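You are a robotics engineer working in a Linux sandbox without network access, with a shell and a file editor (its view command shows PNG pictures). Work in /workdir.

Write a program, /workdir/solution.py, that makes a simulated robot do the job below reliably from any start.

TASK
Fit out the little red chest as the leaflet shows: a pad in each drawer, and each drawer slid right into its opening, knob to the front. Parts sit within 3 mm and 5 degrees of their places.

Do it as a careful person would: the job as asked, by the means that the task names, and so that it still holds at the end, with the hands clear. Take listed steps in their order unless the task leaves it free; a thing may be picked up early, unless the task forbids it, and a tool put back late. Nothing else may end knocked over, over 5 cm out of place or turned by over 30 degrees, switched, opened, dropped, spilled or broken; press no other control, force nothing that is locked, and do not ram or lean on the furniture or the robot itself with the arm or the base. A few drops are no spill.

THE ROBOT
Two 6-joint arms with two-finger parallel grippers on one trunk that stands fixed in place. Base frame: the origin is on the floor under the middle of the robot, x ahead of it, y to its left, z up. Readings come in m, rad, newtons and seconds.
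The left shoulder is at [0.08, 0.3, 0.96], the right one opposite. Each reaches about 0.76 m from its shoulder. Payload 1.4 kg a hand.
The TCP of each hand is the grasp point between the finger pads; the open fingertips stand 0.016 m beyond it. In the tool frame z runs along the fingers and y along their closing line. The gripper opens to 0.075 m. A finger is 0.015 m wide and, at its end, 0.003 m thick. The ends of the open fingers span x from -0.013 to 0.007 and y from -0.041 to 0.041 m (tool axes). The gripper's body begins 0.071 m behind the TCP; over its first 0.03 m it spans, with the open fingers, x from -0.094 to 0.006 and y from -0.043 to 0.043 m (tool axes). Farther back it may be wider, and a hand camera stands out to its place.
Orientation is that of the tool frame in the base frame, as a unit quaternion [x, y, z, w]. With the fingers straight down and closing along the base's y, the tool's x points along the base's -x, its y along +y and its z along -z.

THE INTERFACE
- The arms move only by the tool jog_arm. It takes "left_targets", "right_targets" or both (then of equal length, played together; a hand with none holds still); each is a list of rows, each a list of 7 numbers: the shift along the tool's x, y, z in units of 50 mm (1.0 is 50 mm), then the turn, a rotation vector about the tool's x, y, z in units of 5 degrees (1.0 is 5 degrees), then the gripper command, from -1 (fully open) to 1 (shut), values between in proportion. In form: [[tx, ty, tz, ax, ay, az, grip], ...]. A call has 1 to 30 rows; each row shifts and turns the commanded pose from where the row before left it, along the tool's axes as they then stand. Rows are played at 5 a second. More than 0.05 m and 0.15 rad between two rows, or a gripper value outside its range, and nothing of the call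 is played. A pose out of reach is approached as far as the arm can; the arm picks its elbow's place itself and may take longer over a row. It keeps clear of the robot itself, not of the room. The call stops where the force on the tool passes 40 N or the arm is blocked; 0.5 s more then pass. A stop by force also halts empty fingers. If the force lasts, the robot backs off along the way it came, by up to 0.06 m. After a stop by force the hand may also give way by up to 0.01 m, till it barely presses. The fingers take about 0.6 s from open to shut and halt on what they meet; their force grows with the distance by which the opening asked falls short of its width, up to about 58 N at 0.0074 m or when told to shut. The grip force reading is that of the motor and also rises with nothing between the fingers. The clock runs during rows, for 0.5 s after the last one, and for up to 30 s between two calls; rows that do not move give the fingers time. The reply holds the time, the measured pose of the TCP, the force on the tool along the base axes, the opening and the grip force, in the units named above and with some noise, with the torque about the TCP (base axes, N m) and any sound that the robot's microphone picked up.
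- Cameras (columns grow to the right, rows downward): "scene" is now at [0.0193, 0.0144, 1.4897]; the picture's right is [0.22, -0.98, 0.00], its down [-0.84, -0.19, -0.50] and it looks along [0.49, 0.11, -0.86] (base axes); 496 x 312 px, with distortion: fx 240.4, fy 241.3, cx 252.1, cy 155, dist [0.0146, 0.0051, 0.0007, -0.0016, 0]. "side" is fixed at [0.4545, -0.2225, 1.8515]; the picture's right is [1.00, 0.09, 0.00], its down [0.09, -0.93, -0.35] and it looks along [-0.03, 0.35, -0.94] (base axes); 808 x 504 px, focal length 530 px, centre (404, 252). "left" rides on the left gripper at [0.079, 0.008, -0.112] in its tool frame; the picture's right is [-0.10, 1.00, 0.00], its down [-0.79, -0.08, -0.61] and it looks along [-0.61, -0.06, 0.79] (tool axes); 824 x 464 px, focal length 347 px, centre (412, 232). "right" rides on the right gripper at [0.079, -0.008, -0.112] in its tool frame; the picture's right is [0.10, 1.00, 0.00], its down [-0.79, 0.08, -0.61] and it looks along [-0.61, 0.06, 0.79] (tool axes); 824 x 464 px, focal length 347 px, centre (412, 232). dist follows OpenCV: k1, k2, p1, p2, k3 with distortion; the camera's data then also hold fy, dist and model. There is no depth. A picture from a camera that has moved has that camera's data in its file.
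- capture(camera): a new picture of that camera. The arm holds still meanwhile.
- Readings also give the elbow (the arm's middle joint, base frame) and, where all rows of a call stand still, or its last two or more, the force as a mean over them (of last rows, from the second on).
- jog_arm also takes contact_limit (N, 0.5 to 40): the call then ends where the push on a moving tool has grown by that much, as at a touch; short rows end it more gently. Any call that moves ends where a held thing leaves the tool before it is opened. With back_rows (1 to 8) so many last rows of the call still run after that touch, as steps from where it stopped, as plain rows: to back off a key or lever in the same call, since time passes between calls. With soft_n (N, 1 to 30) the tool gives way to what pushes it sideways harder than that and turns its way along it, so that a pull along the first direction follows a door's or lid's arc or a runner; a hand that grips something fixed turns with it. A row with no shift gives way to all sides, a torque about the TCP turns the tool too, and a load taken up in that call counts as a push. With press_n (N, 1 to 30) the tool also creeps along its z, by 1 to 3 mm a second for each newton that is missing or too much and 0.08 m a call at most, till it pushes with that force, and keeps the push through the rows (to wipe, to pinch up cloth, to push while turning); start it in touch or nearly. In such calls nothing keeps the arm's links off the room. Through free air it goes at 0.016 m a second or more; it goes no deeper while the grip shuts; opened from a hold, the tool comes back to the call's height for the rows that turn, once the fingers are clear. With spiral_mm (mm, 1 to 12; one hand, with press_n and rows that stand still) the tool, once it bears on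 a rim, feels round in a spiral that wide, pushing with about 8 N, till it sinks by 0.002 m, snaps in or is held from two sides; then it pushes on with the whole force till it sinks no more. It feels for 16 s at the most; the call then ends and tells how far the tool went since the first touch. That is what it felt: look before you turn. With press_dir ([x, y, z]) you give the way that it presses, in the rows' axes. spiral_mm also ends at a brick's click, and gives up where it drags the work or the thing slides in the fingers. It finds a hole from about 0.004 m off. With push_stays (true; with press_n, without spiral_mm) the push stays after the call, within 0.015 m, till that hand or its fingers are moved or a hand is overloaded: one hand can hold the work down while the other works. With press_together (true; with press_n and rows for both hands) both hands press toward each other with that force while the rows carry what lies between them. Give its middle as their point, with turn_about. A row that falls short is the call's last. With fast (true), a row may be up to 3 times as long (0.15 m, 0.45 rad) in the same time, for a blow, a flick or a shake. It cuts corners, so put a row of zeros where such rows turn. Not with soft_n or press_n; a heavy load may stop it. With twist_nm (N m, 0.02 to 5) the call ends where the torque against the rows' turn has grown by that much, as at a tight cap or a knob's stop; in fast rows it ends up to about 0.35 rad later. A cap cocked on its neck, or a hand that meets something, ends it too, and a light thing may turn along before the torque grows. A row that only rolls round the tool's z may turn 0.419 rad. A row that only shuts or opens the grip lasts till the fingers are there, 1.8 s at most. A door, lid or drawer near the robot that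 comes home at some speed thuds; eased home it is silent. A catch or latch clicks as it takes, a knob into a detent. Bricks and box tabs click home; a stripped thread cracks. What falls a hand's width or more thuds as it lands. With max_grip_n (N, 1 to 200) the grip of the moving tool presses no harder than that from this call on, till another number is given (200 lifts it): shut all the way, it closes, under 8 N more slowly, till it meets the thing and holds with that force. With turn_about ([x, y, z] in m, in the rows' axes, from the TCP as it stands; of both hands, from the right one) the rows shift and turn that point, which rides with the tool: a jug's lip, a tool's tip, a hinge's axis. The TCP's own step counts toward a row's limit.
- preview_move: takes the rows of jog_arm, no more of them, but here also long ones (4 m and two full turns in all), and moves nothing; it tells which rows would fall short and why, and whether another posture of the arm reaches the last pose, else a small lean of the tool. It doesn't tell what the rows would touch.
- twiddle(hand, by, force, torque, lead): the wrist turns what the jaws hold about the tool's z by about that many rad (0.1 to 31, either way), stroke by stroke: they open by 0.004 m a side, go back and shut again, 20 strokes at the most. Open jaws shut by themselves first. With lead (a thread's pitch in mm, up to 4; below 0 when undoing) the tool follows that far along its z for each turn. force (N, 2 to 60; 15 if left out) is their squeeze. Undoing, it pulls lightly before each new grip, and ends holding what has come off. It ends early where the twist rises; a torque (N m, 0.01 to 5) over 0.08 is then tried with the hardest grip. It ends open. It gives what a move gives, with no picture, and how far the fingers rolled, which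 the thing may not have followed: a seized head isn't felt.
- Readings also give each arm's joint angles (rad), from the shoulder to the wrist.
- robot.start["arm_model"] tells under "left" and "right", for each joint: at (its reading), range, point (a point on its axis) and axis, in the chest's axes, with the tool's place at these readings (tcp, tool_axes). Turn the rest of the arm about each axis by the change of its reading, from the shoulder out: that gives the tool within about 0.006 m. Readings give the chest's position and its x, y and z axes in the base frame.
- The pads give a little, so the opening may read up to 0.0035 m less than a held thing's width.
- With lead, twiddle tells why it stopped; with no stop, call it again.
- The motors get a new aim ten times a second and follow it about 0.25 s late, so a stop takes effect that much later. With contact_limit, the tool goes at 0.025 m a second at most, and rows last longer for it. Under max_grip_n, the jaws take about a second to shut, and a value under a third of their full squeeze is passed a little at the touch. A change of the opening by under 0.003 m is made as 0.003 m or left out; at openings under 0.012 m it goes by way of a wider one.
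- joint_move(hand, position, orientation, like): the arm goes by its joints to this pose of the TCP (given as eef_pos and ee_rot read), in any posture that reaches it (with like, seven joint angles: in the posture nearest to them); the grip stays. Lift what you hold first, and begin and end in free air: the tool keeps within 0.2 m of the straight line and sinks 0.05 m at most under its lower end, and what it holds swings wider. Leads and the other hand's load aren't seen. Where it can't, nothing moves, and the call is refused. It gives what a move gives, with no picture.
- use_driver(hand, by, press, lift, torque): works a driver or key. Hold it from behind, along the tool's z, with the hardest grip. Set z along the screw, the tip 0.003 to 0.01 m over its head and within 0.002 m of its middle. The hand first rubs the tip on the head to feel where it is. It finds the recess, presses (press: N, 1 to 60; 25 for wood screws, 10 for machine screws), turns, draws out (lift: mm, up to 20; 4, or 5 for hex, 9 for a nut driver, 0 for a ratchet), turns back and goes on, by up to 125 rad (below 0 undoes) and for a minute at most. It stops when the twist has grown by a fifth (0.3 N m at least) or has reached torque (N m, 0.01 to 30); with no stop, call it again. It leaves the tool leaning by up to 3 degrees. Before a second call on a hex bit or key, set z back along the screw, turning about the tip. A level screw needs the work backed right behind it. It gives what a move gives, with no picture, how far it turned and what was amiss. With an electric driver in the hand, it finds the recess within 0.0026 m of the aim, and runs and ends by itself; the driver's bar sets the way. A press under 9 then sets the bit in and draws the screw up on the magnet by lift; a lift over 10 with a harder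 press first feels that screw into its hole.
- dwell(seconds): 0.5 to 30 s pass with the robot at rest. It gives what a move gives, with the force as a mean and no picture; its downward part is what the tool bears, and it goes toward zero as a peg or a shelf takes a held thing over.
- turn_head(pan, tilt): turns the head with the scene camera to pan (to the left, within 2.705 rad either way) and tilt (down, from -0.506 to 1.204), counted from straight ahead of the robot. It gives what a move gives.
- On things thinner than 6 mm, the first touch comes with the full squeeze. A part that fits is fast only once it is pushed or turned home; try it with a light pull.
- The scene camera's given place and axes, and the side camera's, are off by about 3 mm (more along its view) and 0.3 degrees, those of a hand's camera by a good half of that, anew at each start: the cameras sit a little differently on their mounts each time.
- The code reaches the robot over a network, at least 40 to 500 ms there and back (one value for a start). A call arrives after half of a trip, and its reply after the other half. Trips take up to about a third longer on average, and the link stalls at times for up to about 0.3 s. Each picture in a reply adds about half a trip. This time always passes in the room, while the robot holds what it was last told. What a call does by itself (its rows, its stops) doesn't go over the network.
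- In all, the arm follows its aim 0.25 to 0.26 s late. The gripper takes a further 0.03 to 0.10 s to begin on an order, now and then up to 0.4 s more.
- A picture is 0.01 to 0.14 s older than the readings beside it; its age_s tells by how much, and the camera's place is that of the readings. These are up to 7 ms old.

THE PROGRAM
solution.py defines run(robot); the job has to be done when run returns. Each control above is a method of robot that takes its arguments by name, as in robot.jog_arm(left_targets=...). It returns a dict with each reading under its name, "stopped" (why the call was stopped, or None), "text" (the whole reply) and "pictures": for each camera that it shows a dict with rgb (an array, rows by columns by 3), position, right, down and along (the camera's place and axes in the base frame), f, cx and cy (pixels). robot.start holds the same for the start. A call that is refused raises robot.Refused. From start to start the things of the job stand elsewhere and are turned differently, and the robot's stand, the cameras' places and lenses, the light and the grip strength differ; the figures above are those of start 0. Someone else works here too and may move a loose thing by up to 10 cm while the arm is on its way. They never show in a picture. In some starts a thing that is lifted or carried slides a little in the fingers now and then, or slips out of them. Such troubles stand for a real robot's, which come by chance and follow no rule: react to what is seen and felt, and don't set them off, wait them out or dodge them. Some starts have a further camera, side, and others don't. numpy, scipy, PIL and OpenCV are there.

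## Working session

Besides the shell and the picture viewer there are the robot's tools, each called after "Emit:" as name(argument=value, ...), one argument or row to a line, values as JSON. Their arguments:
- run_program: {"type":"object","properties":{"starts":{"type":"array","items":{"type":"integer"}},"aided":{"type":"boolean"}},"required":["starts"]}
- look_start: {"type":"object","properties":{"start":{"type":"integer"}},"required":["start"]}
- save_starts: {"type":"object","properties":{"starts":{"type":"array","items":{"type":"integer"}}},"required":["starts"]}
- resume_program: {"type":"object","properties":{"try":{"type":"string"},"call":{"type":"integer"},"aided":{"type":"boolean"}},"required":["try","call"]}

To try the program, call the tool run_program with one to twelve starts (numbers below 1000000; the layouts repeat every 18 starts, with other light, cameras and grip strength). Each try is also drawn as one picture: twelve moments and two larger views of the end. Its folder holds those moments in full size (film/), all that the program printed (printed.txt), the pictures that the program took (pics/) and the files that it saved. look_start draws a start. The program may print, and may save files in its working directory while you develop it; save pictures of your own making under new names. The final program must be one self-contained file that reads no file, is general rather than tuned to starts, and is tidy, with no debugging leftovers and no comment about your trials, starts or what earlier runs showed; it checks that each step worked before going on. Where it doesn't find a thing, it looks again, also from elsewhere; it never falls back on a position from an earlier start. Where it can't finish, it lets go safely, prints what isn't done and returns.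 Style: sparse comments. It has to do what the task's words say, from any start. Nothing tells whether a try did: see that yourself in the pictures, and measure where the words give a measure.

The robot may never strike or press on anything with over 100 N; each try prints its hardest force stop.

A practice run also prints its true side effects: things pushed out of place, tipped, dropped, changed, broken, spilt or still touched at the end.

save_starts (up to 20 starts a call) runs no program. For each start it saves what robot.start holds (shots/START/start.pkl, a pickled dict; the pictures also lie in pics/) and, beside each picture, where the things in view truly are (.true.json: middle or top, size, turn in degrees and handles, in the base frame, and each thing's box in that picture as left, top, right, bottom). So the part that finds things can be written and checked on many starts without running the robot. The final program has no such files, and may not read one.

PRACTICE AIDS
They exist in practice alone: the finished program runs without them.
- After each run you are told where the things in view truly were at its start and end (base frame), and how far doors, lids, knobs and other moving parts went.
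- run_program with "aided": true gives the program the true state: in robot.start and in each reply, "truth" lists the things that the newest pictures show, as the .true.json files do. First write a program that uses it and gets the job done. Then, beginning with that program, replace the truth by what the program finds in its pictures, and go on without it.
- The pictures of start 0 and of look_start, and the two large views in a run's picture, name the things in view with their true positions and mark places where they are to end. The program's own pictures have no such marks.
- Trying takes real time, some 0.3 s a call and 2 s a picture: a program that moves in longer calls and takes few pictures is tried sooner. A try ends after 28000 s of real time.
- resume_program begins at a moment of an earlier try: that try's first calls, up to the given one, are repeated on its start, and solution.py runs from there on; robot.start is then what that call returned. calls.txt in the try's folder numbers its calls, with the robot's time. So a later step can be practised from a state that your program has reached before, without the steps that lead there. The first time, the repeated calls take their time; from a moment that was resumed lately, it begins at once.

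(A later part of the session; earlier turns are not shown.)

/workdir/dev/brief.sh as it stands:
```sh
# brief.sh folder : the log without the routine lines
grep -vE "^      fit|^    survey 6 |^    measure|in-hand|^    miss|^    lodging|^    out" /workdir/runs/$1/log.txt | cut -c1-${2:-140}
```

Emit:
run_program(
  starts=[0,2,3,4,5,6,8,9,10,11,12,13],
  aided=true,
)

```text
start 0: the program ran to its end; ended at 3802 s after 1600 calls; force stops 0; side effects: none; picture: runs/022_start0/film.png
truly, at the start (base frame, m): drawer chest case middle [0.367, 0.091, 0.785], turned 116.0 degrees; card drawer middle [0.541, -0.148, 0.755], turned -27.0 degrees; brooch pad middle [0.445, 0.388, 0.751], turned -74.0 degrees; card drawer middle [0.435, 0.227, 0.755], turned -39.0 degrees; brooch pad middle [0.686, -0.019, 0.751], turned -12.0 degrees; card drawer middle [0.498, -0.016, 0.755], turned -42.0 degrees; ring pad middle [0.408, 0.479, 0.751], turned -34.0 degrees; card drawer middle [0.223, 0.267, 0.755], turned -82.0 degrees; ring pad middle [0.61, 0.102, 0.751], turned -67.0 degrees; leaflet middle [0.69, 0.389, 0.873], turned -44.0 degrees
truly, at the end (base frame, m): drawer chest case middle [0.444, 0.1, 0.785], turned 179.0 degrees; card drawer middle [0.476, 0.108, 0.775], turned 179.0 degrees; brooch pad middle [0.476, 0.1, 0.774], turned 179.0 degrees; card drawer middle [0.414, 0.11, 0.775], turned 178.0 degrees; brooch pad middle [0.414, 0.103, 0.774], turned -2.0 degrees; card drawer middle [0.475, 0.108, 0.81], turned 179.0 degrees; ring pad middle [0.414, 0.103, 0.809], turned 179.0 degrees; card drawer middle [0.414, 0.11, 0.81], turned 179.0 degrees; ring pad middle [0.475, 0.1, 0.809], turned -1.0 degrees
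Each drawer has its pad and is home

start 2: the program ran to its end; ended at 1120 s after 520 calls; force stops 0; side effects: none; picture: runs/022_start2/film.png
truly, at the start (base frame, m): drawer chest case middle [0.528, 0.085, 0.785], turned -23.0 degrees; card drawer middle [0.438, -0.277, 0.755], turned -83.0 degrees; brooch pad middle [0.533, 0.228, 0.751], turned -82.0 degrees; card drawer middle [0.376, 0.216, 0.755], turned -92.0 degrees; brooch pad middle [0.615, -0.275, 0.751], turned -90.0 degrees; card drawer middle [0.435, -0.107, 0.755], turned -66.0 degrees; ring pad middle [0.526, 0.332, 0.751], turned -97.0 degrees; card drawer middle [0.389, 0.299, 0.755], turned 97.0 degrees; ring pad middle [0.567, -0.177, 0.751], turned -88.0 degrees; movement cover middle [0.485, -0.45, 0.756], turned 0.0 degrees; long divider middle [0.505, -0.54, 0.761], turned 0.0 degrees; parts rest middle [0.51, -0.45, 0.747], turned 0.0 degrees; short divider middle [0.505, -0.585, 0.761], turned 0.0 degrees; wing knob middle [0.555, -0.45, 0.759], turned -90.0 degrees; divider rack middle [0.505, -0.585, 0.748], turned -90.0 degrees; short divider middle [0.505, -0.63, 0.761], turned 0.0 degrees
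truly, at the end (base frame, m): drawer chest case middle [0.532, 0.087, 0.785], turned -19.0 degrees; card drawer middle [0.5, 0.088, 0.775], turned -18.0 degrees; brooch pad middle [0.56, 0.075, 0.774], turned -19.0 degrees; card drawer middle [0.558, 0.069, 0.775], turned -19.0 degrees; brooch pad middle [0.503, 0.095, 0.774], turned -19.0 degrees; card drawer middle [0.35, -0.002, 0.755], turned 170.0 degrees; ring pad middle [0.526, 0.332, 0.751], turned -97.0 degrees; card drawer middle [0.389, 0.299, 0.755], turned 97.0 degrees; ring pad middle [0.477, -0.046, 0.751], turned -113.0 degrees; movement cover middle [0.485, -0.45, 0.756], turned 0.0 degrees; long divider middle [0.505, -0.54, 0.761], turned 0.0 degrees; short divider middle [0.505, -0.585, 0.761], turned 0.0 degrees; divider rack middle [0.505, -0.585, 0.748], turned -90.0 degrees; parts rest middle [0.51, -0.45, 0.747], turned 0.0 degrees; short divider middle [0.505, -0.63, 0.761], turned 0.0 degrees
Looking again: the right arm was stopped: stopped in row 13 (right hand): the held thing left the tool; the commanded pose is now the measured one
Looking again: the right arm was stopped: stopped in row 14 (right hand): the held thing left the tool; the commanded pose is now the measured one
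Looking again: the cream part isn't where it was
Looking again: the cream part has moved
Looking again: the cream part isn't where it was
Looking again: the cream part isn't where it was
Looking again: the cream part isn't where it was
Looking again: the cream part isn't where it was
Looking again: the cream part isn't where it was
Looking again: the cream part isn't where it was
Looking again: the cream part isn't where it was
Looking again: the cream part isn't where it was
Looking again: the cream part isn't where it was
Looking again: the cream part isn't where it was
Looking again: the cream part isn't where it was
Looking again: the cream part isn't where it was
Looking again: the cream part isn't where it was
Looking again: no way to lift the cream part
Looking again: the cream part isn't where it was
Looking again: the cream part isn't where it was
Looking again: the cream part isn't where it was
Not done: no pad is seated in the pink drawer; the pink drawer isn't home in its opening; no pad is seated in the purple drawer; the purple drawer isn't home in its opening

start 3: the program ran to its end; ended at 3032 s after 1271 calls; force stops 0; side effects: none; picture: runs/022_start3/film.png
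truly, at the start (base frame, m): drawer chest case middle [0.41, 0.051, 0.785], turned 66.0 degrees; card drawer middle [0.24, -0.207, 0.755], turned -139.0 degrees; brooch pad middle [0.575, -0.03, 0.751], turned -165.0 degrees; card drawer middle [0.574, 0.116, 0.755], turned -119.0 degrees; brooch pad middle [0.38, -0.285, 0.751], turned -1.0 degrees; card drawer middle [0.309, -0.049, 0.755], turned -141.0 degrees; ring pad middle [0.721, 0.154, 0.751], turned 88.0 degrees; card drawer middle [0.599, 0.26, 0.755], turned -153.0 degrees; ring pad middle [0.436, -0.122, 0.751], turned -168.0 degrees; movement cover middle [0.166, -0.378, 0.756], turned -45.0 degrees; parts rest middle [0.184, -0.396, 0.747], turned -45.0 degrees; wing knob middle [0.216, -0.428, 0.759], turned -135.0 degrees; long divider middle [0.117, -0.456, 0.761], turned -45.0 degrees; leaflet middle [0.672, -0.27, 0.873], turned -124.0 degrees; short divider middle [0.085, -0.488, 0.761], turned -45.0 degrees
truly, at the end (base frame, m): drawer chest case middle [0.461, 0.041, 0.785], turned 5.0 degrees; card drawer middle [0.431, 0.029, 0.775], turned 6.0 degrees; brooch pad middle [0.491, 0.042, 0.774], turned -175.0 degrees; card drawer middle [0.492, 0.035, 0.775], turned 5.0 degrees; brooch pad middle [0.43, 0.037, 0.774], turned 6.0 degrees; card drawer middle [0.431, 0.029, 0.81], turned 6.0 degrees; ring pad middle [0.492, 0.043, 0.809], turned -175.0 degrees; card drawer middle [0.493, 0.035, 0.81], turned 5.0 degrees; ring pad middle [0.43, 0.036, 0.809], turned -174.0 degrees; long divider middle [0.117, -0.456, 0.761], turned -45.0 degrees; short divider middle [0.085, -0.488, 0.761], turned -45.0 degrees; short divider middle [0.053, -0.52, 0.761], turned -45.0 degrees; divider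 rack middle [0.085, -0.488, 0.748], turned -135.0 degrees; wing knob middle [0.216, -0.428, 0.759], turned -135.0 degrees; movement cover middle [0.166, -0.378, 0.756], turned -45.0 degrees; parts rest middle [0.184, -0.396, 0.747], turned -45.0 degrees
Looking again: the right arm was stopped: it fell short
Looking again: the right arm was stopped: it fell short
Looking again: the right arm was stopped: it fell short
Looking again: the cream part isn't where it was
Looking again: the cream part isn't where it was
Looking again: the cream part isn't where it was
Each drawer has its pad and is home

start 4: the program ran to its end; ended at 867 s after 472 calls; force stops 0; side effects: none; picture: runs/022_start4/film.png
truly, at the start (base frame, m): drawer chest case middle [0.456, 0.033, 0.785], turned 66.0 degrees; card drawer middle [0.207, -0.177, 0.755], turned 36.0 degrees; brooch pad middle [0.648, 0.056, 0.751], turned -155.0 degrees; card drawer middle [0.515, 0.17, 0.755], turned -143.0 degrees; brooch pad middle [0.373, -0.305, 0.751], turned -137.0 degrees; card drawer middle [0.315, -0.083, 0.755], turned -141.0 degrees; ring pad middle [0.725, 0.182, 0.751], turned -115.0 degrees; card drawer middle [0.606, 0.237, 0.755], turned 35.0 degrees; ring pad middle [0.395, -0.182, 0.751], turned -111.0 degrees; movement cover middle [0.166, -0.378, 0.756], turned -45.0 degrees; parts rest middle [0.184, -0.396, 0.747], turned -45.0 degrees; wing knob middle [0.216, -0.428, 0.759], turned -135.0 degrees; long divider middle [0.117, -0.456, 0.761], turned -45.0 degrees; leaflet middle [0.708, -0.247, 0.873], turned -129.0 degrees
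truly, at the end (base frame, m): drawer chest case middle [0.456, 0.033, 0.785], turned 66.0 degrees; card drawer middle [0.267, -0.161, 0.768], turned 123.0 degrees; brooch pad middle [0.648, 0.056, 0.751], turned -155.0 degrees; card drawer middle [0.515, 0.17, 0.755], turned -143.0 degrees; brooch pad middle [0.48, -0.113, 0.751], turned -108.0 degrees; card drawer middle [0.315, -0.083, 0.755], turned -141.0 degrees; ring pad middle [0.725, 0.182, 0.751], turned -115.0 degrees; card drawer middle [0.606, 0.237, 0.755], turned 35.0 degrees; ring pad middle [0.395, -0.182, 0.751], turned -111.0 degrees; long divider middle [0.117, -0.456, 0.761], turned -45.0 degrees; short divider middle [0.085, -0.488, 0.761], turned -45.0 degrees; short divider middle [0.053, -0.52, 0.761], turned -45.0 degrees; divider rack middle [0.085, -0.488, 0.748], turned -135.0 degrees; wing knob middle [0.216, -0.428, 0.759], turned -135.0 degrees; movement cover middle [0.166, -0.378, 0.756], turned -45.0 degrees; parts rest middle [0.184, -0.396, 0.747], turned -45.0 degrees
Looking again: the teal part isn't where it was
Looking again: no way to lift the teal part
Looking again: the teal part isn't where it was
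Looking again: the teal part isn't where it was
Looking again: the teal part isn't where it was
Looking again: the teal part isn't where it was
Looking again: no way to lift the teal part
Looking again: the teal part isn't where it was
Looking again: no way to lift the teal part
Looking again: the teal part isn't where it was
Looking again: no way to lift the teal part
Looking again: the teal part isn't where it was
Looking again: no way to lift the teal part
Looking again: the teal part isn't where it was
Looking again: no way to lift the teal part
Looking again: the teal part isn't where it was
Looking again: the teal part isn't where it was
Looking again: the teal part isn't where it was
Looking again: the teal part isn't where it was
Looking again: the teal part isn't where it was
Looking again: no way to lift the teal part
Not done: no pad is seated in the teal drawer; the teal drawer isn't home in its opening; no pad is seated in the yellow drawer; the yellow drawer isn't home in its opening; no pad is seated in the pink drawer; the pink drawer isn't home in its opening; no pad is seated in the purple drawer; the purple drawer isn't home in its opening

start 5: the program ran to its end; ended at 2864 s after 1259 calls; force stops 0; side effects: none; picture: runs/022_start5/film.png
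truly, at the start (base frame, m): drawer chest case middle [0.436, 0.078, 0.785], turned 71.0 degrees; card drawer middle [0.257, -0.256, 0.755], turned -39.0 degrees; brooch pad middle [0.629, -0.04, 0.751], turned -109.0 degrees; card drawer middle [0.586, 0.133, 0.755], turned -110.0 degrees; brooch pad middle [0.501, -0.309, 0.751], turned -133.0 degrees; card drawer middle [0.307, -0.105, 0.755], turned -169.0 degrees; ring pad middle [0.712, 0.014, 0.751], turned -154.0 degrees; card drawer middle [0.655, 0.213, 0.755], turned -152.0 degrees; ring pad middle [0.521, -0.146, 0.751], turned -79.0 degrees; wing knob middle [0.216, -0.428, 0.759], turned -135.0 degrees; long divider middle [0.117, -0.456, 0.761], turned -45.0 degrees; movement cover middle [0.166, -0.378, 0.756], turned -45.0 degrees; parts rest middle [0.184, -0.396, 0.747], turned -45.0 degrees; short divider middle [0.085, -0.488, 0.761], turned -45.0 degrees; divider rack middle [0.085, -0.488, 0.748], turned -135.0 degrees; short divider middle [0.053, -0.52, 0.761], turned -45.0 degrees
truly, at the end (base frame, m): drawer chest case middle [0.362, 0.042, 0.785], turned 25.0 degrees; card drawer middle [0.338, 0.021, 0.775], turned 25.0 degrees; brooch pad middle [0.391, 0.053, 0.774], turned 24.0 degrees; card drawer middle [0.394, 0.046, 0.775], turned 24.0 degrees; brooch pad middle [0.335, 0.028, 0.774], turned 25.0 degrees; card drawer middle [0.338, 0.021, 0.81], turned 25.0 degrees; ring pad middle [0.391, 0.054, 0.809], turned 24.0 degrees; card drawer middle [0.394, 0.047, 0.81], turned 24.0 degrees; ring pad middle [0.334, 0.028, 0.809], turned -155.0 degrees; long divider middle [0.117, -0.456, 0.761], turned -45.0 degrees; short divider middle [0.085, -0.488, 0.761], turned -45.0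 degrees; short divider middle [0.053, -0.52, 0.761], turned -45.0 degrees; divider rack middle [0.085, -0.488, 0.748], turned -135.0 degrees; wing knob middle [0.216, -0.428, 0.759], turned -135.0 degrees; movement cover middle [0.166, -0.378, 0.756], turned -45.0 degrees; parts rest middle [0.184, -0.396, 0.747], turned -45.0 degrees
truly, parts that move: glue warmer heat switch turns from -7 (shut) to 7 (open) degrees: -7 at the start, -7 to -7 on the way, -7 at the end
Each drawer has its pad and is home

start 6: the program ran to its end; ended at 822 s after 437 calls; force stops 0; side effects: none; picture: runs/022_start6/film.png
truly, at the start (base frame, m): drawer chest case middle [0.536, 0.078, 0.785], turned 163.0 degrees; card drawer middle [0.405, -0.243, 0.755], turned 72.0 degrees; brooch pad middle [0.529, 0.193, 0.751], turned -77.0 degrees; card drawer middle [0.402, 0.191, 0.755], turned -86.0 degrees; brooch pad middle [0.558, -0.289, 0.751], turned -63.0 degrees; card drawer middle [0.448, -0.06, 0.755], turned -101.0 degrees; ring pad middle [0.688, 0.296, 0.751], turned -112.0 degrees; card drawer middle [0.35, 0.293, 0.755], turned -107.0 degrees; ring pad middle [0.572, -0.183, 0.751], turned -100.0 degrees; movement cover middle [0.485, -0.45, 0.756], turned 0.0 degrees; long divider middle [0.505, -0.54, 0.761], turned 0.0 degrees; parts rest middle [0.51, -0.45, 0.747], turned 0.0 degrees; short divider middle [0.505, -0.585, 0.761], turned 0.0 degrees; divider rack middle [0.505, -0.585, 0.748], turned -90.0 degrees; wing knob middle [0.555, -0.45, 0.759], turned -90.0 degrees; short divider middle [0.505, -0.63, 0.761], turned 0.0 degrees
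truly, at the end (base frame, m): drawer chest case middle [0.468, 0.063, 0.785], turned 162.0 degrees; card drawer middle [0.5, 0.062, 0.775], turned 163.0 degrees; brooch pad middle [0.44, 0.074, 0.774], turned 163.0 degrees; card drawer middle [0.441, 0.081, 0.775], turned 163.0 degrees; brooch pad middle [0.497, 0.056, 0.774], turned -17.0 degrees; card drawer middle [0.499, 0.062, 0.81], turned 162.0 degrees; ring pad middle [0.439, 0.073, 0.809], turned 161.0 degrees; card drawer middle [0.442, 0.081, 0.81], turned 162.0 degrees; ring pad middle [0.497, 0.056, 0.809], turned 162.0 degrees; movement cover middle [0.485, -0.45, 0.756], turned 0.0 degrees; long divider middle [0.505, -0.54, 0.761], turned 0.0 degrees; short divider middle [0.505, -0.585, 0.761], turned 0.0 degrees; parts rest middle [0.51, -0.45, 0.747], turned 0.0 degrees; divider rack middle [0.505, -0.585, 0.748], turned -90.0 degrees; short divider middle [0.505, -0.63, 0.761], turned 0.0 degrees
Looking again: the chest part has moved
Each drawer has its pad and is home

start 8: the program ran to its end; ended at 965 s after 463 calls; force stops 0; side effects: none; picture: runs/022_start8/film.png
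truly, at the start (base frame, m): drawer chest case middle [0.318, -0.173, 0.785], turned -4.0 degrees; card drawer middle [0.36, -0.399, 0.755], turned 64.0 degrees; brooch pad middle [0.451, 0.004, 0.751], turned -58.0 degrees; card drawer middle [0.3, -0.001, 0.755], turned -117.0 degrees; brooch pad middle [0.61, -0.415, 0.751], turned -63.0 degrees; card drawer middle [0.353, -0.294, 0.755], turned -90.0 degrees; ring pad middle [0.577, 0.116, 0.751], turned -74.0 degrees; card drawer middle [0.301, 0.127, 0.755], turned -96.0 degrees; ring pad middle [0.46, -0.186, 0.751], turned -131.0 degrees; movement cover middle [0.435, -0.6, 0.756], turned 0.0 degrees; parts rest middle [0.46, -0.6, 0.747], turned 0.0 degrees; wing knob middle [0.505, -0.6, 0.759], turned -90.0 degrees
truly, at the end (base frame, m): drawer chest case middle [0.318, -0.158, 0.785], turned -8.0 degrees; card drawer middle [0.287, -0.163, 0.775], turned -8.0 degrees; brooch pad middle [0.349, -0.164, 0.774], turned 172.0 degrees; card drawer middle [0.348, -0.171, 0.775], turned -8.0 degrees; brooch pad middle [0.288, -0.156, 0.774], turned 172.0 degrees; card drawer middle [0.287, -0.163, 0.81], turned -8.0 degrees; ring pad middle [0.349, -0.164, 0.809], turned 172.0 degrees; card drawer middle [0.348, -0.171, 0.81], turned -8.0 degrees; ring pad middle [0.288, -0.156, 0.809], turned -8.0 degrees; movement cover middle [0.435, -0.6, 0.756], turned 0.0 degrees; parts rest middle [0.46, -0.6, 0.747], turned 0.0 degrees; long divider middle [0.455, -0.69, 0.761], turned 0.0 degrees; wing knob middle [0.505, -0.6, 0.759], turned -90.0 degrees; short divider middle [0.455, -0.735, 0.761], turned 0.0 degrees; divider rack middle [0.455, -0.735, 0.748], turned -90.0 degrees
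Each drawer has its pad and is home

start 9: the program ran to its end; ended at 881 s after 473 calls; force stops 0; side effects: none; picture: runs/022_start9/film.png
truly, at the start (base frame, m): drawer chest case middle [0.417, -0.238, 0.785], turned 52.0 degrees; card drawer middle [0.403, -0.552, 0.755], turned -77.0 degrees; brooch pad middle [0.564, -0.058, 0.751], turned -100.0 degrees; card drawer middle [0.368, -0.107, 0.755], turned -93.0 degrees; brooch pad middle [0.52, -0.552, 0.751], turned -149.0 degrees; card drawer middle [0.415, -0.409, 0.755], turned -140.0 degrees; ring pad middle [0.658, 0.023, 0.751], turned -101.0 degrees; card drawer middle [0.431, 0.013, 0.755], turned -93.0 degrees; ring pad middle [0.53, -0.366, 0.751], turned -99.0 degrees
truly, at the end (base frame, m): drawer chest case middle [0.489, -0.218, 0.785], turned -4.0 degrees; card drawer middle [0.457, -0.226, 0.775], turned -4.0 degrees; brooch pad middle [0.519, -0.223, 0.774], turned -5.0 degrees; card drawer middle [0.518, -0.23, 0.775], turned -5.0 degrees; brooch pad middle [0.458, -0.218, 0.774], turned -4.0 degrees; card drawer middle [0.458, -0.225, 0.81], turned -4.0 degrees; ring pad middle [0.519, -0.222, 0.809], turned -4.0 degrees; card drawer middle [0.519, -0.229, 0.81], turned -4.0 degrees; ring pad middle [0.459, -0.218, 0.809], turned -4.0 degrees
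Each drawer has its pad and is home

start 10: the program ran to its end; ended at 1229 s after 585 calls; force stops 0; side effects: none; picture: runs/022_start10/film.png
truly, at the start (base frame, m): drawer chest case middle [0.506, -0.088, 0.785], turned 61.0 degrees; card drawer middle [0.295, -0.412, 0.755], turned -95.0 degrees; brooch pad middle [0.482, 0.037, 0.751], turned -82.0 degrees; card drawer middle [0.22, -0.084, 0.755], turned -7.0 degrees; brooch pad middle [0.52, -0.384, 0.751], turned -78.0 degrees; card drawer middle [0.299, -0.233, 0.755], turned 132.0 degrees; ring pad middle [0.483, 0.153, 0.751], turned -96.0 degrees; card drawer middle [0.303, 0.068, 0.755], turned -56.0 degrees; ring pad middle [0.463, -0.276, 0.751], turned -59.0 degrees; leaflet middle [0.703, -0.167, 0.873], turned -91.0 degrees
truly, at the end (base frame, m): drawer chest case middle [0.503, -0.07, 0.785], turned 0.0 degrees; card drawer middle [0.472, -0.079, 0.775], turned 1.0 degrees; brooch pad middle [0.533, -0.072, 0.774], turned 179.0 degrees; card drawer middle [0.533, -0.079, 0.775], turned -1.0 degrees; brooch pad middle [0.472, -0.072, 0.774], turned 1.0 degrees; card drawer middle [0.472, -0.079, 0.81], turned 1.0 degrees; ring pad middle [0.533, -0.072, 0.809], turned 180.0 degrees; card drawer middle [0.533, -0.079, 0.81], turned 0.0 degrees; ring pad middle [0.472, -0.072, 0.809], turned -179.0 degrees; movement cover middle [0.385, -0.6, 0.756], turned 0.0 degrees; parts rest middle [0.41, -0.6, 0.747], turned 0.0 degrees; long divider middle [0.405, -0.69, 0.761], turned 0.0 degrees; wing knob middle [0.455, -0.6, 0.759], turned -90.0 degrees; short divider middle [0.405, -0.735, 0.761], turned 0.0 degrees; divider rack middle [0.405, -0.735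, 0.748], turned -90.0 degrees; short divider middle [0.405, -0.78, 0.761], turned 0.0 degrees
truly, parts that move: glue warmer heat switch turns from -7 (shut) to 7 (open) degrees: -7 at the start, -7 to -7 on the way, -7 at the end
Looking again: the fingers met something at the black part
Looking again: the teal part isn't held as it should be
Looking again: the right arm was stopped: stopped in row 6 (right hand): the held thing left the tool; the commanded pose is now the measured one
Each drawer has its pad and is home

start 11: the program ran to its end; ended at 1045 s after 573 calls; force stops 0; side effects: none; picture: runs/022_start11/film.png
truly, at the start (base frame, m): drawer chest case middle [0.52, 0.047, 0.785], turned -3.0 degrees; card drawer middle [0.4, -0.326, 0.755], turned -13.0 degrees; brooch pad middle [0.535, 0.174, 0.751], turned -67.0 degrees; card drawer middle [0.311, 0.115, 0.755], turned -114.0 degrees; brooch pad middle [0.631, -0.316, 0.751], turned -56.0 degrees; card drawer middle [0.305, -0.087, 0.755], turned -168.0 degrees; ring pad middle [0.536, 0.274, 0.751], turned -56.0 degrees; card drawer middle [0.373, 0.244, 0.755], turned -55.0 degrees; ring pad middle [0.473, -0.126, 0.751], turned 7.0 degrees
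truly, at the end (base frame, m): drawer chest case middle [0.522, 0.056, 0.785], turned -3.0 degrees; card drawer middle [0.491, 0.048, 0.775], turned -2.0 degrees; brooch pad middle [0.554, 0.052, 0.774], turned -3.0 degrees; card drawer middle [0.553, 0.045, 0.775], turned -3.0 degrees; brooch pad middle [0.492, 0.056, 0.774], turned -2.0 degrees; card drawer middle [0.491, 0.048, 0.81], turned -3.0 degrees; ring pad middle [0.553, 0.053, 0.809], turned -2.0 degrees; card drawer middle [0.552, 0.045, 0.81], turned -2.0 degrees; ring pad middle [0.491, 0.056, 0.809], turned 177.0 degrees; movement cover middle [0.435, -0.5, 0.756], turned 0.0 degrees; parts rest middle [0.46, -0.5, 0.747], turned 0.0 degrees; long divider middle [0.455, -0.59, 0.761], turned 0.0 degrees; short divider middle [0.455, -0.635, 0.761], turned 0.0 degrees; divider rack middle [0.455, -0.635, 0.748], turned -90.0 degrees; wing knob middle [0.505, -0.5, 0.759], turned -90.0 degrees; short divider middle [0.455, -0.68, 0.761], turned 0.0 degrees
truly, parts that move: glue warmer heat switch turns from -7 (shut) to 7 (open) degrees: -7 at the start, -7 to -7 on the way, -7 at the end
Looking again: the cream part isn't where it was
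Looking again: the yellow drawer missed its opening
Each drawer has its pad and is home

start 12: the program ran to its end; ended at 994 s after 495 calls; force stops 0; side effects: none; picture: runs/022_start12/film.png
truly, at the start (base frame, m): drawer chest case middle [0.4, 0.041, 0.785], turned -53.0 degrees; card drawer middle [0.208, -0.135, 0.755], turned -138.0 degrees; brooch pad middle [0.629, -0.043, 0.751], turned 147.0 degrees; card drawer middle [0.524, 0.098, 0.755], turned -168.0 degrees; brooch pad middle [0.328, -0.222, 0.751], turned -70.0 degrees; card drawer middle [0.516, -0.123, 0.755], turned -141.0 degrees; ring pad middle [0.742, 0.042, 0.751], turned -119.0 degrees; card drawer middle [0.65, 0.219, 0.755], turned -163.0 degrees; ring pad middle [0.379, -0.118, 0.751], turned -149.0 degrees; movement cover middle [0.166, -0.378, 0.756], turned -45.0 degrees; parts rest middle [0.184, -0.396, 0.747], turned -45.0 degrees; wing knob middle [0.216, -0.428, 0.759], turned -135.0 degrees; divider rack middle [0.085, -0.488, 0.748], turned -135.0 degrees
truly, at the end (base frame, m): drawer chest case middle [0.4, 0.041, 0.785], turned -53.0 degrees; card drawer middle [0.257, -0.091, 0.768], turned 121.0 degrees; brooch pad middle [0.629, -0.043, 0.751], turned 147.0 degrees; card drawer middle [0.524, 0.098, 0.755], turned -168.0 degrees; brooch pad middle [0.422, -0.248, 0.751], turned -14.0 degrees; card drawer middle [0.516, -0.123, 0.755], turned -141.0 degrees; ring pad middle [0.742, 0.042, 0.751], turned -119.0 degrees; card drawer middle [0.65, 0.219, 0.755], turned -163.0 degrees; ring pad middle [0.379, -0.118, 0.751], turned -149.0 degrees; long divider middle [0.117, -0.456, 0.761], turned -45.0 degrees; short divider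 middle [0.085, -0.488, 0.761], turned -45.0 degrees; short divider middle [0.053, -0.52, 0.761], turned -45.0 degrees; wing knob middle [0.216, -0.428, 0.759], turned -135.0 degrees; divider rack middle [0.085, -0.488, 0.748], turned -135.0 degrees; movement cover middle [0.166, -0.378, 0.756], turned -45.0 degrees; parts rest middle [0.184, -0.396, 0.747], turned -45.0 degrees
Looking again: the teal part isn't where it was
Looking again: the teal part isn't where it was
Looking again: no way to lift the teal part
Looking again: the teal part isn't where it was
Looking again: the teal part isn't where it was
Looking again: no way to lift the teal part
Looking again: no way to lift the teal part
Looking again: no way to lift the teal part
Looking again: the teal part isn't where it was
Looking again: no way to lift the teal part
Looking again: can't find these parts: teal
Looking again: the teal part isn't where it was
Looking again: no way to lift the teal part
Looking again: the teal part isn't where it was
Looking again: the teal part isn't where it was
Looking again: no way to lift the teal part
Looking again: the teal part isn't where it was
Looking again: no way to lift the teal part
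Looking again: the teal part isn't where it was
Looking again: no way to lift the teal part
Looking again: no way to lift the teal part
Not done: no pad is seated in the teal drawer; the teal drawer isn't home in its opening; no pad is seated in the yellow drawer; the yellow drawer isn't home in its opening; no pad is seated in the pink drawer; the pink drawer isn't home in its opening; no pad is seated in the purple drawer; the purple drawer isn't home in its opening

start 13: the program ran to its end; ended at 685 s after 363 calls; force stops 0; side effects: none; picture: runs/022_start13/film.png
truly, at the start (base frame, m): drawer chest case middle [0.547, 0.065, 0.785], turned -98.0 degrees; card drawer middle [0.442, -0.248, 0.755], turned -92.0 degrees; brooch pad middle [0.529, 0.199, 0.751], turned 84.0 degrees; card drawer middle [0.37, 0.176, 0.755], turned -90.0 degrees; brooch pad middle [0.578, -0.286, 0.751], turned -64.0 degrees; card drawer middle [0.375, -0.101, 0.755], turned -142.0 degrees; ring pad middle [0.55, 0.339, 0.751], turned -70.0 degrees; card drawer middle [0.403, 0.303, 0.755], turned 48.0 degrees; ring pad middle [0.503, -0.094, 0.751], turned -104.0 degrees; movement cover middle [0.485, -0.45, 0.756], turned 0.0 degrees; parts rest middle [0.51, -0.45, 0.747], turned 0.0 degrees
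truly, at the end (base frame, m): drawer chest case middle [0.551, 0.061, 0.785], turned -95.0 degrees; card drawer middle [0.544, 0.092, 0.775], turned -96.0 degrees; brooch pad middle [0.546, 0.03, 0.774], turned 84.0 degrees; card drawer middle [0.539, 0.031, 0.775], turned -96.0 degrees; brooch pad middle [0.551, 0.091, 0.774], turned -96.0 degrees; card drawer middle [0.544, 0.092, 0.81], turned -95.0 degrees; ring pad middle [0.547, 0.03, 0.809], turned 85.0 degrees; card drawer middle [0.539, 0.031, 0.81], turned -95.0 degrees; ring pad middle [0.553, 0.091, 0.809], turned -95.0 degrees; movement cover middle [0.485, -0.45, 0.756], turned 0.0 degrees; long divider middle [0.505, -0.54, 0.761], turned 0.0 degrees; short divider middle [0.505, -0.585, 0.761], turned 0.0 degrees; parts rest middle [0.51, -0.45, 0.747], turned 0.0 degrees; divider rack middle [0.505, -0.585, 0.748], turned -90.0 degrees; short divider middle [0.505, -0.63, 0.761], turned 0.0 degrees
Each drawer has its pad and is home
```

```bash
cd /workdir/dev; bash brief.sh 022_start4 130 | head -14; echo; bash brief.sh 022_start12 130 | head -12; echo; bash brief.sh 022_start0 110 | grep -v survey | awk '{print}' | head -70 | cut -c1-95
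```

```text
   6 find_front 
    contrast 0.19902277 24 20
  12 drag right teal (202,-175,37)>(276,-185,37) lean 0.6
    survey 28 teal (276,-185,37) > (313,-140,27) | 
  28 pick right black (376,-311,43) g7
  39 fill right teal (313,-140,27)
   !! fill the teal part isn't where it was
  49 set_down 
  51 put right (514,-121,93)
  61 level teal 253.4 -167.5 766.3 / -21.2 87.5 22.0
   !! level no way to lift the teal part
    survey 65 teal None > (312,-139,27) | 
  65 pick right black (516,-121,93) g11
  74 fill right teal (312,-139,27)

   6 find_front 
    contrast 0.24424875 24 20
    survey 13 teal (210,-140,-138) > (209,-140,-136) | drawer(213,-141,-138 z15)
  13 drag right teal (209,-140,-136)>(263,-88,-136) lean 0.6
  35 seek teal last (263,-88,-136)
    survey 38 teal (263,-88,-136) > (225,-135,-138) | 
  38 pick right black (325,-223,111) g13
  51 fill right teal (225,-135,-138)
   !! fill the teal part isn't where it was
  56 set_down 
  58 put right (305,-246,16)
  74 seek teal last (290,-96,34)

   6 find_front 
    contrast 0.97181034 24 20
  14 drag right black (693,-11,167)>(594,-29,167) lean 0.9
  29 pick left black (448,394,107) g7
  42 put left (351,270,119)
  52 pick left black (351,272,120) g7
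  61 put left (347,244,138)
  71 pick right black (348,243,137) g10
  87 fill right teal (551,-133,-25)
 107 drag left purple (231,269,-84)>(305,277,-84) lean 0.3
 121 drag left purple (217,191,-74)>(313,219,-74) lean 0.3
 135 push left (373,96,115) stroke 9 x1 hand 0 > (398,114,136)
 151 drag left purple (279,202,-76)>(304,245,-76) lean 0.3
 164 push left (404,119,140) stroke 6 x1 hand 18 > (434,100,156)
 179 pick left yellow (443,236,-40) g5
 188 put left (343,378,-113)
 198 pick right teal (555,-131,-27) g0
 208 put right (316,124,-32)
 222 pick left teal (315,123,-32) g0
 232 slide left cell 0 side 0 (435,100,156)
 277 push right (437,88,152) stroke 9 x1 hand 7 > (447,118,173)
 294 poke left cell 0 style 0
 315 poke left cell 0 style 0
 344 drag right black (690,-13,168)>(606,-68,168) lean 0.9
 359 drag right black (687,-15,170)>(605,-72,170) lean 0.9
 374 drag right black (685,-17,169)>(602,-73,169) lean 0.9
 389 drag right black (684,-18,170)>(602,-74,170) lean 0.9
 404 drag right black (682,-20,170)>(600,-77,170) lean 0.9
 419 drag right black (681,-21,170)>(599,-78,170) lean 0.9
 434 drag right black (679,-22,170)>(597,-80,170) lean 0.9
 449 drag right black (675,-24,169)>(592,-79,169) lean 0.9
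 464 drag right black (673,-25,169)>(590,-81,169) lean 0.9
 479 drag right black (669,-27,167)>(605,-67,167) lean 0.9
 493 drag right black (664,-30,168)>(580,-84,168) lean 0.9
 508 drag right black (661,-33,169)>(599,-75,169) lean 0.9
 523 drag right black (659,-34,168)>(597,-75,168) lean 0.9
 538 drag right black (658,-36,169)>(596,-78,169) lean 0.9
 553 drag right black (657,-37,169)>(594,-79,169) lean 0.9
 568 drag right black (655,-38,169)>(592,-80,169) lean 0.9
 583 drag right black (654,-39,169)>(591,-81,169) lean 0.9
 598 drag right black (653,-40,169)>(591,-81,169) lean 0.9
 613 drag right black (653,-40,169)>(591,-82,169) lean 0.9
 628 drag right black (652,-41,168)>(589,-82,168) lean 0.9
 643 drag right black (651,-42,168)>(589,-83,168) lean 0.9
 659 drag right black (649,-43,168)>(587,-84,168) lean 0.9
 675 drag right black (648,-43,168)>(606,-71,168) lean 0.9
 690 drag right black (647,-44,170)>(606,-73,170) lean 0.9
 705 drag right black (642,-42,174)>(584,-90,174) lean 0.9
 720 drag right black (641,-43,175)>(583,-91,175) lean 0.9
 735 drag right black (640,-44,175)>(582,-91,175) lean 0.9
 750 drag right black (638,-45,175)>(581,-93,175) lean 0.9
 765 drag right black (638,-45,175)>(580,-94,175) lean 0.9
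 780 drag right black (636,-47,174)>(597,-78,174) lean 0.9
 795 drag right black (633,-47,177)>(577,-97,177) lean 0.9
 810 drag right black (632,-47,178)>(577,-99,178) lean 0.9
 825 drag right black (631,-48,178)>(576,-99,178) lean 0.9
 842 drag right black (629,-49,177)>(573,-99,177) lean 0.9
 857 drag right black (627,-50,178)>(572,-102,178) lean 0.6
 872 drag right black (624,-52,178)>(570,-104,178) lean 0.6
 887 drag right black (623,-53,180)>(570,-106,180) lean 0.6
 902 drag right black (621,-56,-180)>(568,-109,-180) lean 0.6
 917 drag right black (618,-58,-179)>(566,-112,-179) lean 0.6
 932 drag right black (617,-60,-180)>(564,-113,-180) lean 0.6
 947 drag right black (613,-63,-178)>(562,-118,-178) lean 0.6
 962 drag right black (611,-65,-179)>(560,-120,-179) lean 0.6
 977 drag right black (608,-68,-178)>(558,-123,-178) lean 0.6
 992 drag right black (606,-72,-176)>(556,-128,-176) lean 0.6
1006 drag right black (604,-74,-177)>(570,-111,-177) lean 0.6
1019 drag right black (599,-80,-178)>(565,-117,-178) lean 0.6
1032 drag right black (597,-83,-177)>(564,-120,-177) lean 0.6
```

```bash
cd /workdir/dev; for s in 3 5; do echo == $s; bash brief.sh 022_start$s 100 | grep -v survey | awk '{k=$2" "$3" "$4; if(k==p){n++; last=$0} else {if(n>0)print "     ... x" n, last; print; n=0} p=k}' | cut -c1-120; done; ls ../runs/022_start0/*.jpg | sed -n '60,66p'; sed -n 1,12p ../runs/022_start4/log.txt | cut -c1-150
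```

```text
== 3
   6 find_front 
    contrast 0.0910331 24 20
  12 pick right black (385,-291,-1) g6
  22 fill right teal (248,-217,-141)
  38 drag right teal (252,-220,-139)>(302,-223,-139) lean 0.3
  51 drag left cream (724,149,89)>(703,171,89) lean 0.9
     ... x1   66 drag left cream (719,157,87)>(692,170,87) lean 0.9
  80 push left (414,48,64) stroke 1 x1 hand 17 > (433,77,49)
  95 push left (435,82,50) stroke 8 x2 hand 2 > (466,27,9)
 109 pick right cream (443,-128,11) g0
 121 put right (456,-248,-25)
 131 pick right teal (307,-230,-141) g3
 140 put right (313,-229,-35)
 153 pick right teal (312,-229,-34) g0
 164 slide right cell 0 side 0 (463,27,9)
 188 poke right cell 0 style 0
 204 drag right black (581,-34,14)>(530,-120,14) lean 0.6
     ... x43  860 drag right black (533,-113,25)>(352,-198,25) lean 0.3
 876 pick right black (531,-114,25) g2
 889 put right (306,-210,-162)
 900 pick left black (307,-211,-162) g1
 912 fill left yellow (585,109,-117)
 933 pick left yellow (589,108,-119) g3
 946 put left (349,-181,-134)
 960 pick right yellow (347,-181,-134) g0
 969 slide right cell 1 side 1 (467,38,6)
 993 poke right cell 1 style 1
1011 pick right cream (454,-248,-24) g0
1022 fill right pink (318,-58,-139)
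1039 pick right pink (321,-62,-141) g2
1048 put right (315,-79,-32)
1060 pick right pink (319,-83,-33) g0
  SHORT 1062 ["right hand out of reach, approached as far as the arm can: row 12 (row 12: the arm wo
      play 1062 25 free lag [ 81. 261. -73.] at [ 230. -355.  923.] q3 2.40
   !! pick the right arm was stopped: it fell short
1066 pick right pink (319,-83,-33) g0
  SHORT 1068 ["right hand out of reach, approached as far as the arm can: row 12 (row 12: the arm wo
      play 1068 25 free lag [ 80. 240. -51.] at [ 221. -351.  933.] q3 2.39
   !! pick the right arm was stopped: it fell short
1073 pick right pink (319,-83,-33) g0
  SHORT 1075 ["right hand out of reach, approached as far as the arm can: row 12 (row 12: the arm wo
      play 1075 25 free lag [ 84. 261. -69.] at [ 229. -354.  921.] q3 2.42
   !! pick the right arm was stopped: it fell short
1080 pick right pink (319,-83,-33) g0
1090 slide right cell 2 side 1 (463,37,5)
1114 poke right cell 2 style 0
1130 pick left cream (709,162,88) g10
   !! pick the cream part isn't where it was
1139 pick left cream (710,162,88) g10
   !! pick the cream part isn't where it was
1148 pick left cream (710,162,89) g10
   !! pick the cream part isn't where it was
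1158 pick left cream (710,162,88) g10
      play 1162 3 free lag [ 5. -3. 18.] at [693. 165. 792.] q3 0.76
1168 fill left purple (606,247,-153)
1190 pick left purple (608,247,-153) g0
1199 put left (339,-213,-140)
1214 pick right purple (339,-213,-140) g1
1225 slide right cell 3 side 1 (462,39,5)
1251 poke right cell 3 style 1
end calls 1271 clock 3032.0 real 2321
== 5
   7 find_front 
    contrast 0.14306235 24 20
  13 pick right black (502,-314,47) g9
  25 fill right teal (261,-252,-39)
  40 drag right black (631,-44,72)>(599,-82,72) lean 0.9
     ... x17  297 drag right black (551,-53,70)>(501,-56,70) lean 0.6
 312 drag left cream (715,11,26)>(615,5,26) lean 0.9
 328 push left (424,83,60) stroke 5 x2 hand 14 > (374,35,28)
 342 pick left teal (264,-249,-39) g8
 354 put left (346,-252,-12)
 371 pick right teal (345,-251,-12) g0
 380 slide right cell 0 side 0 (367,37,25)
 402 poke right cell 0 style 0
 420 pick right black (543,-53,70) g11
 431 put right (282,-256,16)
 442 pick left black (282,-256,16) g10
 454 fill left yellow (595,131,-108)
 474 pick right cream (445,-146,101) g7
 485 put right (454,-195,101)
 495 pick left yellow (594,131,-109) g0
 504 put left (547,51,-55)
 517 pick right yellow (548,49,-55) g0
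 527 slide right cell 1 side 1 (365,40,25)
 551 poke right cell 1 style 0
     ... x1  569 poke right cell 1 style 0
 587 pick right cream (454,-195,101) g7
 598 fill right pink (309,-116,-166)
 615 pick right pink (311,-123,-169) g7
 625 put right (478,-234,-169)
 636 pick right pink (478,-234,-169) g0
 645 slide right cell 2 side 1 (366,39,25)
 670 poke right cell 2 style 0
 688 drag left cream (713,10,25)>(619,44,25) lean 0.9
     ... x19  991 drag left cream (658,40,25)>(611,57,25) lean 0.9
      play 999 10  lag [ -8.   3. -20.] at [654.  46. 776.] q3 1.36
1007 drag left cream (654,38,19)>(604,40,19) lean 0.9
     ... x8 1132 drag left cream (637,48,21)>(610,60,21) lean 0.6
1147 pick left cream (631,51,20) g10
1158 fill left purple (660,204,-155)
1180 pick left purple (660,208,-153) g1
1191 put left (523,135,-25)
1205 pick right purple (519,136,-25) g1
1216 slide right cell 3 side 1 (364,43,25)
1239 poke right cell 3 style 0
end calls 1259 clock 2863.5 real 2191
../runs/022_start0/v0512_black.jpg
../runs/022_start0/v0527_black.jpg
../runs/022_start0/v0542_black.jpg
../runs/022_start0/v0557_black.jpg
../runs/022_start0/v0572_black.jpg
../runs/022_start0/v0587_black.jpg
../runs/022_start0/v0602_black.jpg
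    survey 6 chest None > (462,28,65) | chest(456,33,66 z45)
    survey 6 teal None > (202,-175,37) | drawer(203,-171,36 z15)
    survey 6 yellow None > (523,157,-141) | drawer(520,164,-143 z15)
    survey 6 pink None > (322,-93,-140) | drawer(320,-89,-141 z15)
    survey 6 purple None > (604,235,33) | drawer(602,243,35 z15)
    survey 6 black None > (376,-311,43) | brooch(373,-305,-137 z11)
    survey 6 black None > (651,50,23) | brooch(648,56,-155 z11)
    survey 6 cream None > (398,-187,69) | ring(395,-182,-111 z11)
    survey 6 cream None > (727,174,59) | ring(725,182,-115 z11)
   6 find_front 
    measure 8 chest [0.82 0.82 0.49] (462,28,65) > (461,30,64) | chest(456,33,66 z45)
    contrast 0.19902277 24 20
```

```bash
cd /workdir/dev; grep -n "measure.*cream\|left the tool\|level\|seek" ../runs/022_start2/log.txt | cut -c1-170 | head -14; grep "measure.*cream" ../runs/022_start3/log.txt ../runs/022_start11/log.txt | cut -c1-170; cat sheet2.py | head -20
```

```text
19:  STOP 26 jog_arm stopped in row 13 (right hand): the held thing left the tool; the commanded pose is now the measured one
20:   !! fill the right arm was stopped: stopped in row 13 (right hand): the held thing left the tool; the commanded pose is now the measured one
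159:    measure 227 cream [0.56 0.56 0.42 0.55 0.56] (568,-175,92) > (569,-173,92) | ring(567,-177,-88 z11)
163:  STOP 235 jog_arm stopped in row 14 (right hand): the held thing left the tool; the commanded pose is now the measured one
165:   !! fill the right arm was stopped: stopped in row 14 (right hand): the held thing left the tool; the commanded pose is now the measured one
210:    measure 349 cream [0.32 0.32 0.25 0.32 0.32 0.08 0.11 0.06 0.26 0.52 0.04 0.03 0.28 0.14 0.08 0.18] (480,-42,67) > (480,-48,63) | ring(477,-46,-113 z11 t180)
212: 355 level cream 479.6 -48.1 752.3 / 13.6 10.1 63.0
215:    measure 359 cream [0.22 0.49 0.03 0.21 0.49 0.49] (480,-48,63) > (476,-45,67) | ring(477,-46,-113 z11 t180)
217:   !! level the cream part has moved
231:    measure 369 cream [0.33 0.33 0.17 0.33 0.33 0.24 0.1  0.03 0.25 0.5  0.07 0.05 0.29 0.18 0.03 0.15] (476,-45,67) > (484,-36,67) | ring(477,-46,-113 z11 t180)
233: 375 level cream 483.7 -36.2 753.1 / 14.8 10.1 66.9
247:    measure 379 cream [0.22 0.42 0.12 0.22 0.42 0.42 0.28 0.19 0.28 0.35 0.37 0.07 0.29 0.15 0.18 0.26 0.16] (484,-36,67) > None | ring(477,-46,-113 z11 t180)
249:   !! level the cream part isn't where it was
264:    measure 387 cream [0.34 0.34 0.34 0.34 0.34 0.25 0.23 0.18 0.36 0.36 0.36 0.15 0.14 0.22 0.16 0.33] (480,-42,67) > None | ring(477,-46,-113 z11 t180)
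../runs/022_start3/log.txt:    measure 55 cream [0.49 0.49 0.05 0.49 0.49] (724,149,89) > (725,152,87) | ring(721,154,88 z11)
../runs/022_start3/log.txt:    measure 70 cream [0.48 0.49 0.06 0.48 0.48] (719,157,87) > (717,159,87) | ring(713,162,88 z11)
../runs/022_start3/log.txt:    measure 113 cream [0.64 0.64 0.21 0.65 0.64] (443,-128,11) > (441,-126,12) | ring(436,-122,-168 z11)
../runs/022_start3/log.txt:    measure 1014 cream [0.67 0.69 0.17] (454,-248,-24) > (451,-249,-26) | ring(450,-244,155 z11)
../runs/022_start3/log.txt:    measure 1134 cream [0.35 0.34 0.1  0.35 0.35 0.37 0.18 0.14 0.15 0.21 0.28 0.13 0.   0.11 0.33 0.36] (709,162,88) > None | ring(703,166,88 
../runs/022_start3/log.txt:    measure 1143 cream [0.39 0.26 0.19 0.39 0.39 0.36 0.15 0.19 0.09 0.13 0.31 0.21 0.37 0.12 0.33 0.18] (710,162,88) > None | ring(703,166,88 
../runs/022_start3/log.txt:    measure 1153 cream [0.31 0.34 0.17 0.33 0.34 0.25 0.17 0.11 0.13 0.07 0.23 0.2  0.1  0.15 0.14 0.26] (710,162,89) > None | ring(703,166,88 
../runs/022_start3/log.txt:    measure 1161 cream [0.57 0.58 0.1  0.57 0.57] (710,162,88) > (705,163,88) | ring(703,166,88 z11)
../runs/022_start11/log.txt:    measure 51 cream [0.03 0.03 0.03 0.11] (479,-128,5) > None | 
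../runs/022_start11/log.txt:    measure 317 cream [0.65 0.65 0.64 0.65 0.65] (502,-215,5) > (499,-216,6) | ring(497,-213,6 z11)
../runs/022_start11/log.txt:    measure 456 cream [0.67 0.64 0.05] (541,274,123) > (536,275,124) | ring(536,274,-56 z11)
import sys,glob,cv2,numpy as np
# sheet2.py cols scale crop(x0,y0,x1,y1 or -) files...
cols=int(sys.argv[1]); k=float(sys.argv[2]); crop=None if sys.argv[3]=='-' else list(map(int,sys.argv[3].split(',')))
ims=[]
for f in sys.argv[4:]:
    im=cv2.imread(f)
    if crop: im=im[crop[1]:crop[3],crop[0]:crop[2]]
    im=cv2.resize(im,None,fx=k,fy=k,interpolation=cv2.INTER_AREA if k<1 else cv2.INTER_CUBIC)
    if im.shape!=(ims or [im])[0].shape: im=cv2.resize(im,ims[0].shape[1::-1])
    cv2.putText(im,f.split('/')[-1][:-4],(3,14),0,0.45,(0,255,255),1); ims.append(im)
while len(ims)%cols: ims.append(ims[0]*0)
cv2.imwrite('/workdir/dev/a.png',np.vstack([np.hstack(ims[i:i+cols]) for i in range(0,len(ims),cols)]))
```

```bash
cd /workdir/dev; sed -n 159,168p ../runs/022_start2/log.txt | cut -c1-150; sed -n 13,24p ../runs/022_start2/log.txt | cut -c1-150; sed -n 232,236p ../runs/022_start2/calls.txt; grep -h "the held thing" ../runs/02[02]_*/log.txt | grep STOP | cut -c1-60; grep -B6 -A8 "met something\|isn't held\|left the tool" ../runs/022_start10/log.txt | grep -v "STOP" | cut -c1-130 | head -50; python sheet2.py 2 0.75 - ../runs/022_start3/v1134_cream.jpg ../runs/022_start3/v1161_cream.jpg ../runs/022_start2/v0227_cream.jpg ../runs/022_start2/v0349_cream.jpg
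```

```text
    measure 227 cream [0.56 0.56 0.42 0.55 0.56] (568,-175,92) > (569,-173,92) | ring(567,-177,-88 z11)
      fit 234 ('cream', 0.0308) 0.47 moved 0.1 0.1 -0.6 / -0.0 0.1 -0.0
      fit 234 ('cream', 0.0308) 0.49 moved 0.1 -0.3 -0.2 / -0.1 0.2 -0.2
 234 fill right pink (382,-144,-136)
  STOP 235 jog_arm stopped in row 14 (right hand): the held thing left the tool; the commanded pose is now the measured one
      play 235 19 free lag [-56.  -6.   8.] at [ 357. -172.  840.] q3 2.13
   !! fill the right arm was stopped: stopped in row 14 (right hand): the held thing left the tool; the commanded pose is now the measured one
    survey 241 pink (382,-144,-136) > (377,-140,-138) | drawer(377,-143,-136 z15)
    survey 241 cream None > (398,-173,65) | ring(383,-169,-116 z41)
 241 pick left pink (377,-140,-138) g0
    measure 9 chest [0.73 0.73 0.07] (531,88,-23) > (531,88,-23) | chest(528,85,-23 z45)
  14 pick right black (616,-272,90) g8
    measure 17 black [0.76 0.76 0.37] (616,-272,90) > (619,-272,89) | brooch(615,-275,-90 z11)
      fit 25 ('black', 0.0308) 0.71 moved 1.7 -0.9 1.9 / -1.2 0.1 -0.0
      fit 25 ('black', 0.0308) 0.72 moved 0.3 -1.2 0.2 / 0.8 0.0 0.3
  25 fill right teal (444,-273,-83)
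  STOP 26 jog_arm stopped in row 13 (right hand): the held thing left the tool; the commanded pose is now the measured one
   !! fill the right arm was stopped: stopped in row 13 (right hand): the held thing left the tool; the commanded pose is now the measured one
    survey 32 black None > (443,-352,98) | brooch(442,-355,-83 z11)
  32 pick right black (443,-352,98) g9
    measure 35 black [0.81 0.81 0.14] (443,-352,98) > (442,-353,97) | brooch(442,-355,-83 z11)
      fit 45 ('black', 0.0321) 0.78 moved -0.2 3.0 -3.3 / 1.0 0.1 -0.0
232 478.7 s jog_arm
233 480.6 s jog_arm
234 480.8 s capture
235 484.7 s jog_arm
236 485.8 s jog_arm
  STOP 280 jog_arm stopped in row 12 (left hand): the held t
  STOP 400 jog_arm stopped in row 6 (right hand): the held t
  STOP 26 jog_arm stopped in row 13 (right hand): the held t
  STOP 235 jog_arm stopped in row 14 (right hand): the held 
  53 drag left yellow (220,-76,-6)>(250,-79,-6) lean 0.3
    measure 57 yellow [0.77 0.77 0.32] (220,-76,-6) > (218,-76,-5) | drawer(221,-77,-7 z15)
    survey 68 yellow (250,-79,-6) > (254,-82,-0) | drawer(259,-83,-1 z15)
  68 pick left black (480,37,98) g12
    measure 71 black [0.78 0.78 0.37] (480,37,98) > (481,40,100) | brooch(482,37,-82 z11)
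      play 73 6 free lag [ -5.   7. -16.] at [462.  33. 778.] q3 1.65
   !! pick the fingers met something at the black part
    survey 77 black (481,40,100) > (480,49,94) | brooch(482,49,-86 z11)
  77 push right (502,-87,61) stroke 3 x1 hand 26H > (467,-68,61)
    measure 80 chest [0.7  0.7  0.27 0.7 ] (502,-87,61) > (502,-87,59) | chest(509,-89,59 z45)
  89 drag left black (480,49,94)>(433,65,94) lean 0.3
    measure 93 black [0.82 0.82 0.12] (480,49,94) > (478,51,94) | brooch(482,49,-86 z11)
    survey 106 black (433,65,94) > (464,51,94) | brooch(466,51,-86 z11)
 106 drag left black (464,51,94)>(441,71,94) lean 0.3
    measure 109 black [0.86 0.86 0.4 ] (464,51,94) > (466,52,94) | brooch(466,51,-86 z11)
--
      fit 174 teal 0.72 moved -1.3 2.0 0.6 / -0.1 -0.1 -0.7
      fit 174 teal 0.72 moved -0.0 0.8 -0.1 / 0.2 -0.0 -0.2
 174 slide right cell 0 side 1 (489,-38,24)
    measure 176 chest [0.67 0.72 0.14 0.68] (489,-38,24) > (486,-39,24) | chest(491,-39,24 z45)
      fit 176 teal 0.18 moved -0.6 -0.1 0.8 / -1.1 -0.1 0.0
      fit 176 teal 0.24 moved -1.0 -6.6 1.5 / -0.7 -0.5 -0.4
   !! slide the teal part isn't held as it should be
 178 set_down 
 180 put right (380,-141,-126)
      fit 184 teal 0.12 moved -0.1 -0.5 0.9 / -1.2 -0.1 0.0
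      fit 184 teal 0.66 moved -0.5 -3.6 -8.9 / -11.4 -0.1 0.8
 192 pick right teal (380,-141,-126) g0
    measure 195 teal [0.84 0.84 0.14] (380,-141,-126) > (380,-140,-126) | drawer(385,-143,-126 z15) brooch(385,-144,-126 z14)
    lodging 0.44 106 0.39 seen 1.00
      fit 202 teal 0.66 moved -1.5 1.6 -0.8 / -0.3 0.1 -0.9
--
 378 put right (281,-214,0)
      fit 382 pink 0.78 moved 0.0 -0.0 -0.2 / -0.0 -0.1 0.1
      fit 382 pink 0.78 moved 0.1 -0.0 -0.0 / -0.0 -0.1 0.0
 390 pick right pink (281,-214,0) g0
    measure 395 pink [0.81 0.81 0.16] (281,-214,0) > (280,-217,1) | drawer(286,-215,1 z15) ring(286,-215,-179 z14)
    lodging 0.34 106 0.29 seen 1.00
   !! pick the right arm was stopped: stopped in row 6 (right hand): the held thing left the tool; the commanded pose is now the m
    survey 409 pink None > (281,-224,-1) | drawer(286,-225,-1 z15) ring(286,-223,179 z14)
 409 pick right pink (281,-224,-1) g1
    measure 414 pink [0.77 0.25 0.11 0.77] (281,-224,-1) > (279,-226,-0) | drawer(286,-225,-1 z15) ring(286,-223,179 z14)
    lodging 0.29 106 0.22 seen 1.00
      fit 422 pink 0.42 moved -0.6 1.0 0.9 / -0.4 -0.1 -0.3
      fit 422 pink 0.43 moved -0.0 0.7 -0.0 / 0.1 -0.1 -0.3
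 422 slide right cell 2 side 1 (496,-70,0)
    measure 424 chest [0.8  0.12 0.3  0.18] (496,-70,0) > (498,-70,-0) | chest(503,-70,0 z45) drawer(472,-72,1 z35) brooch(533,-72
```

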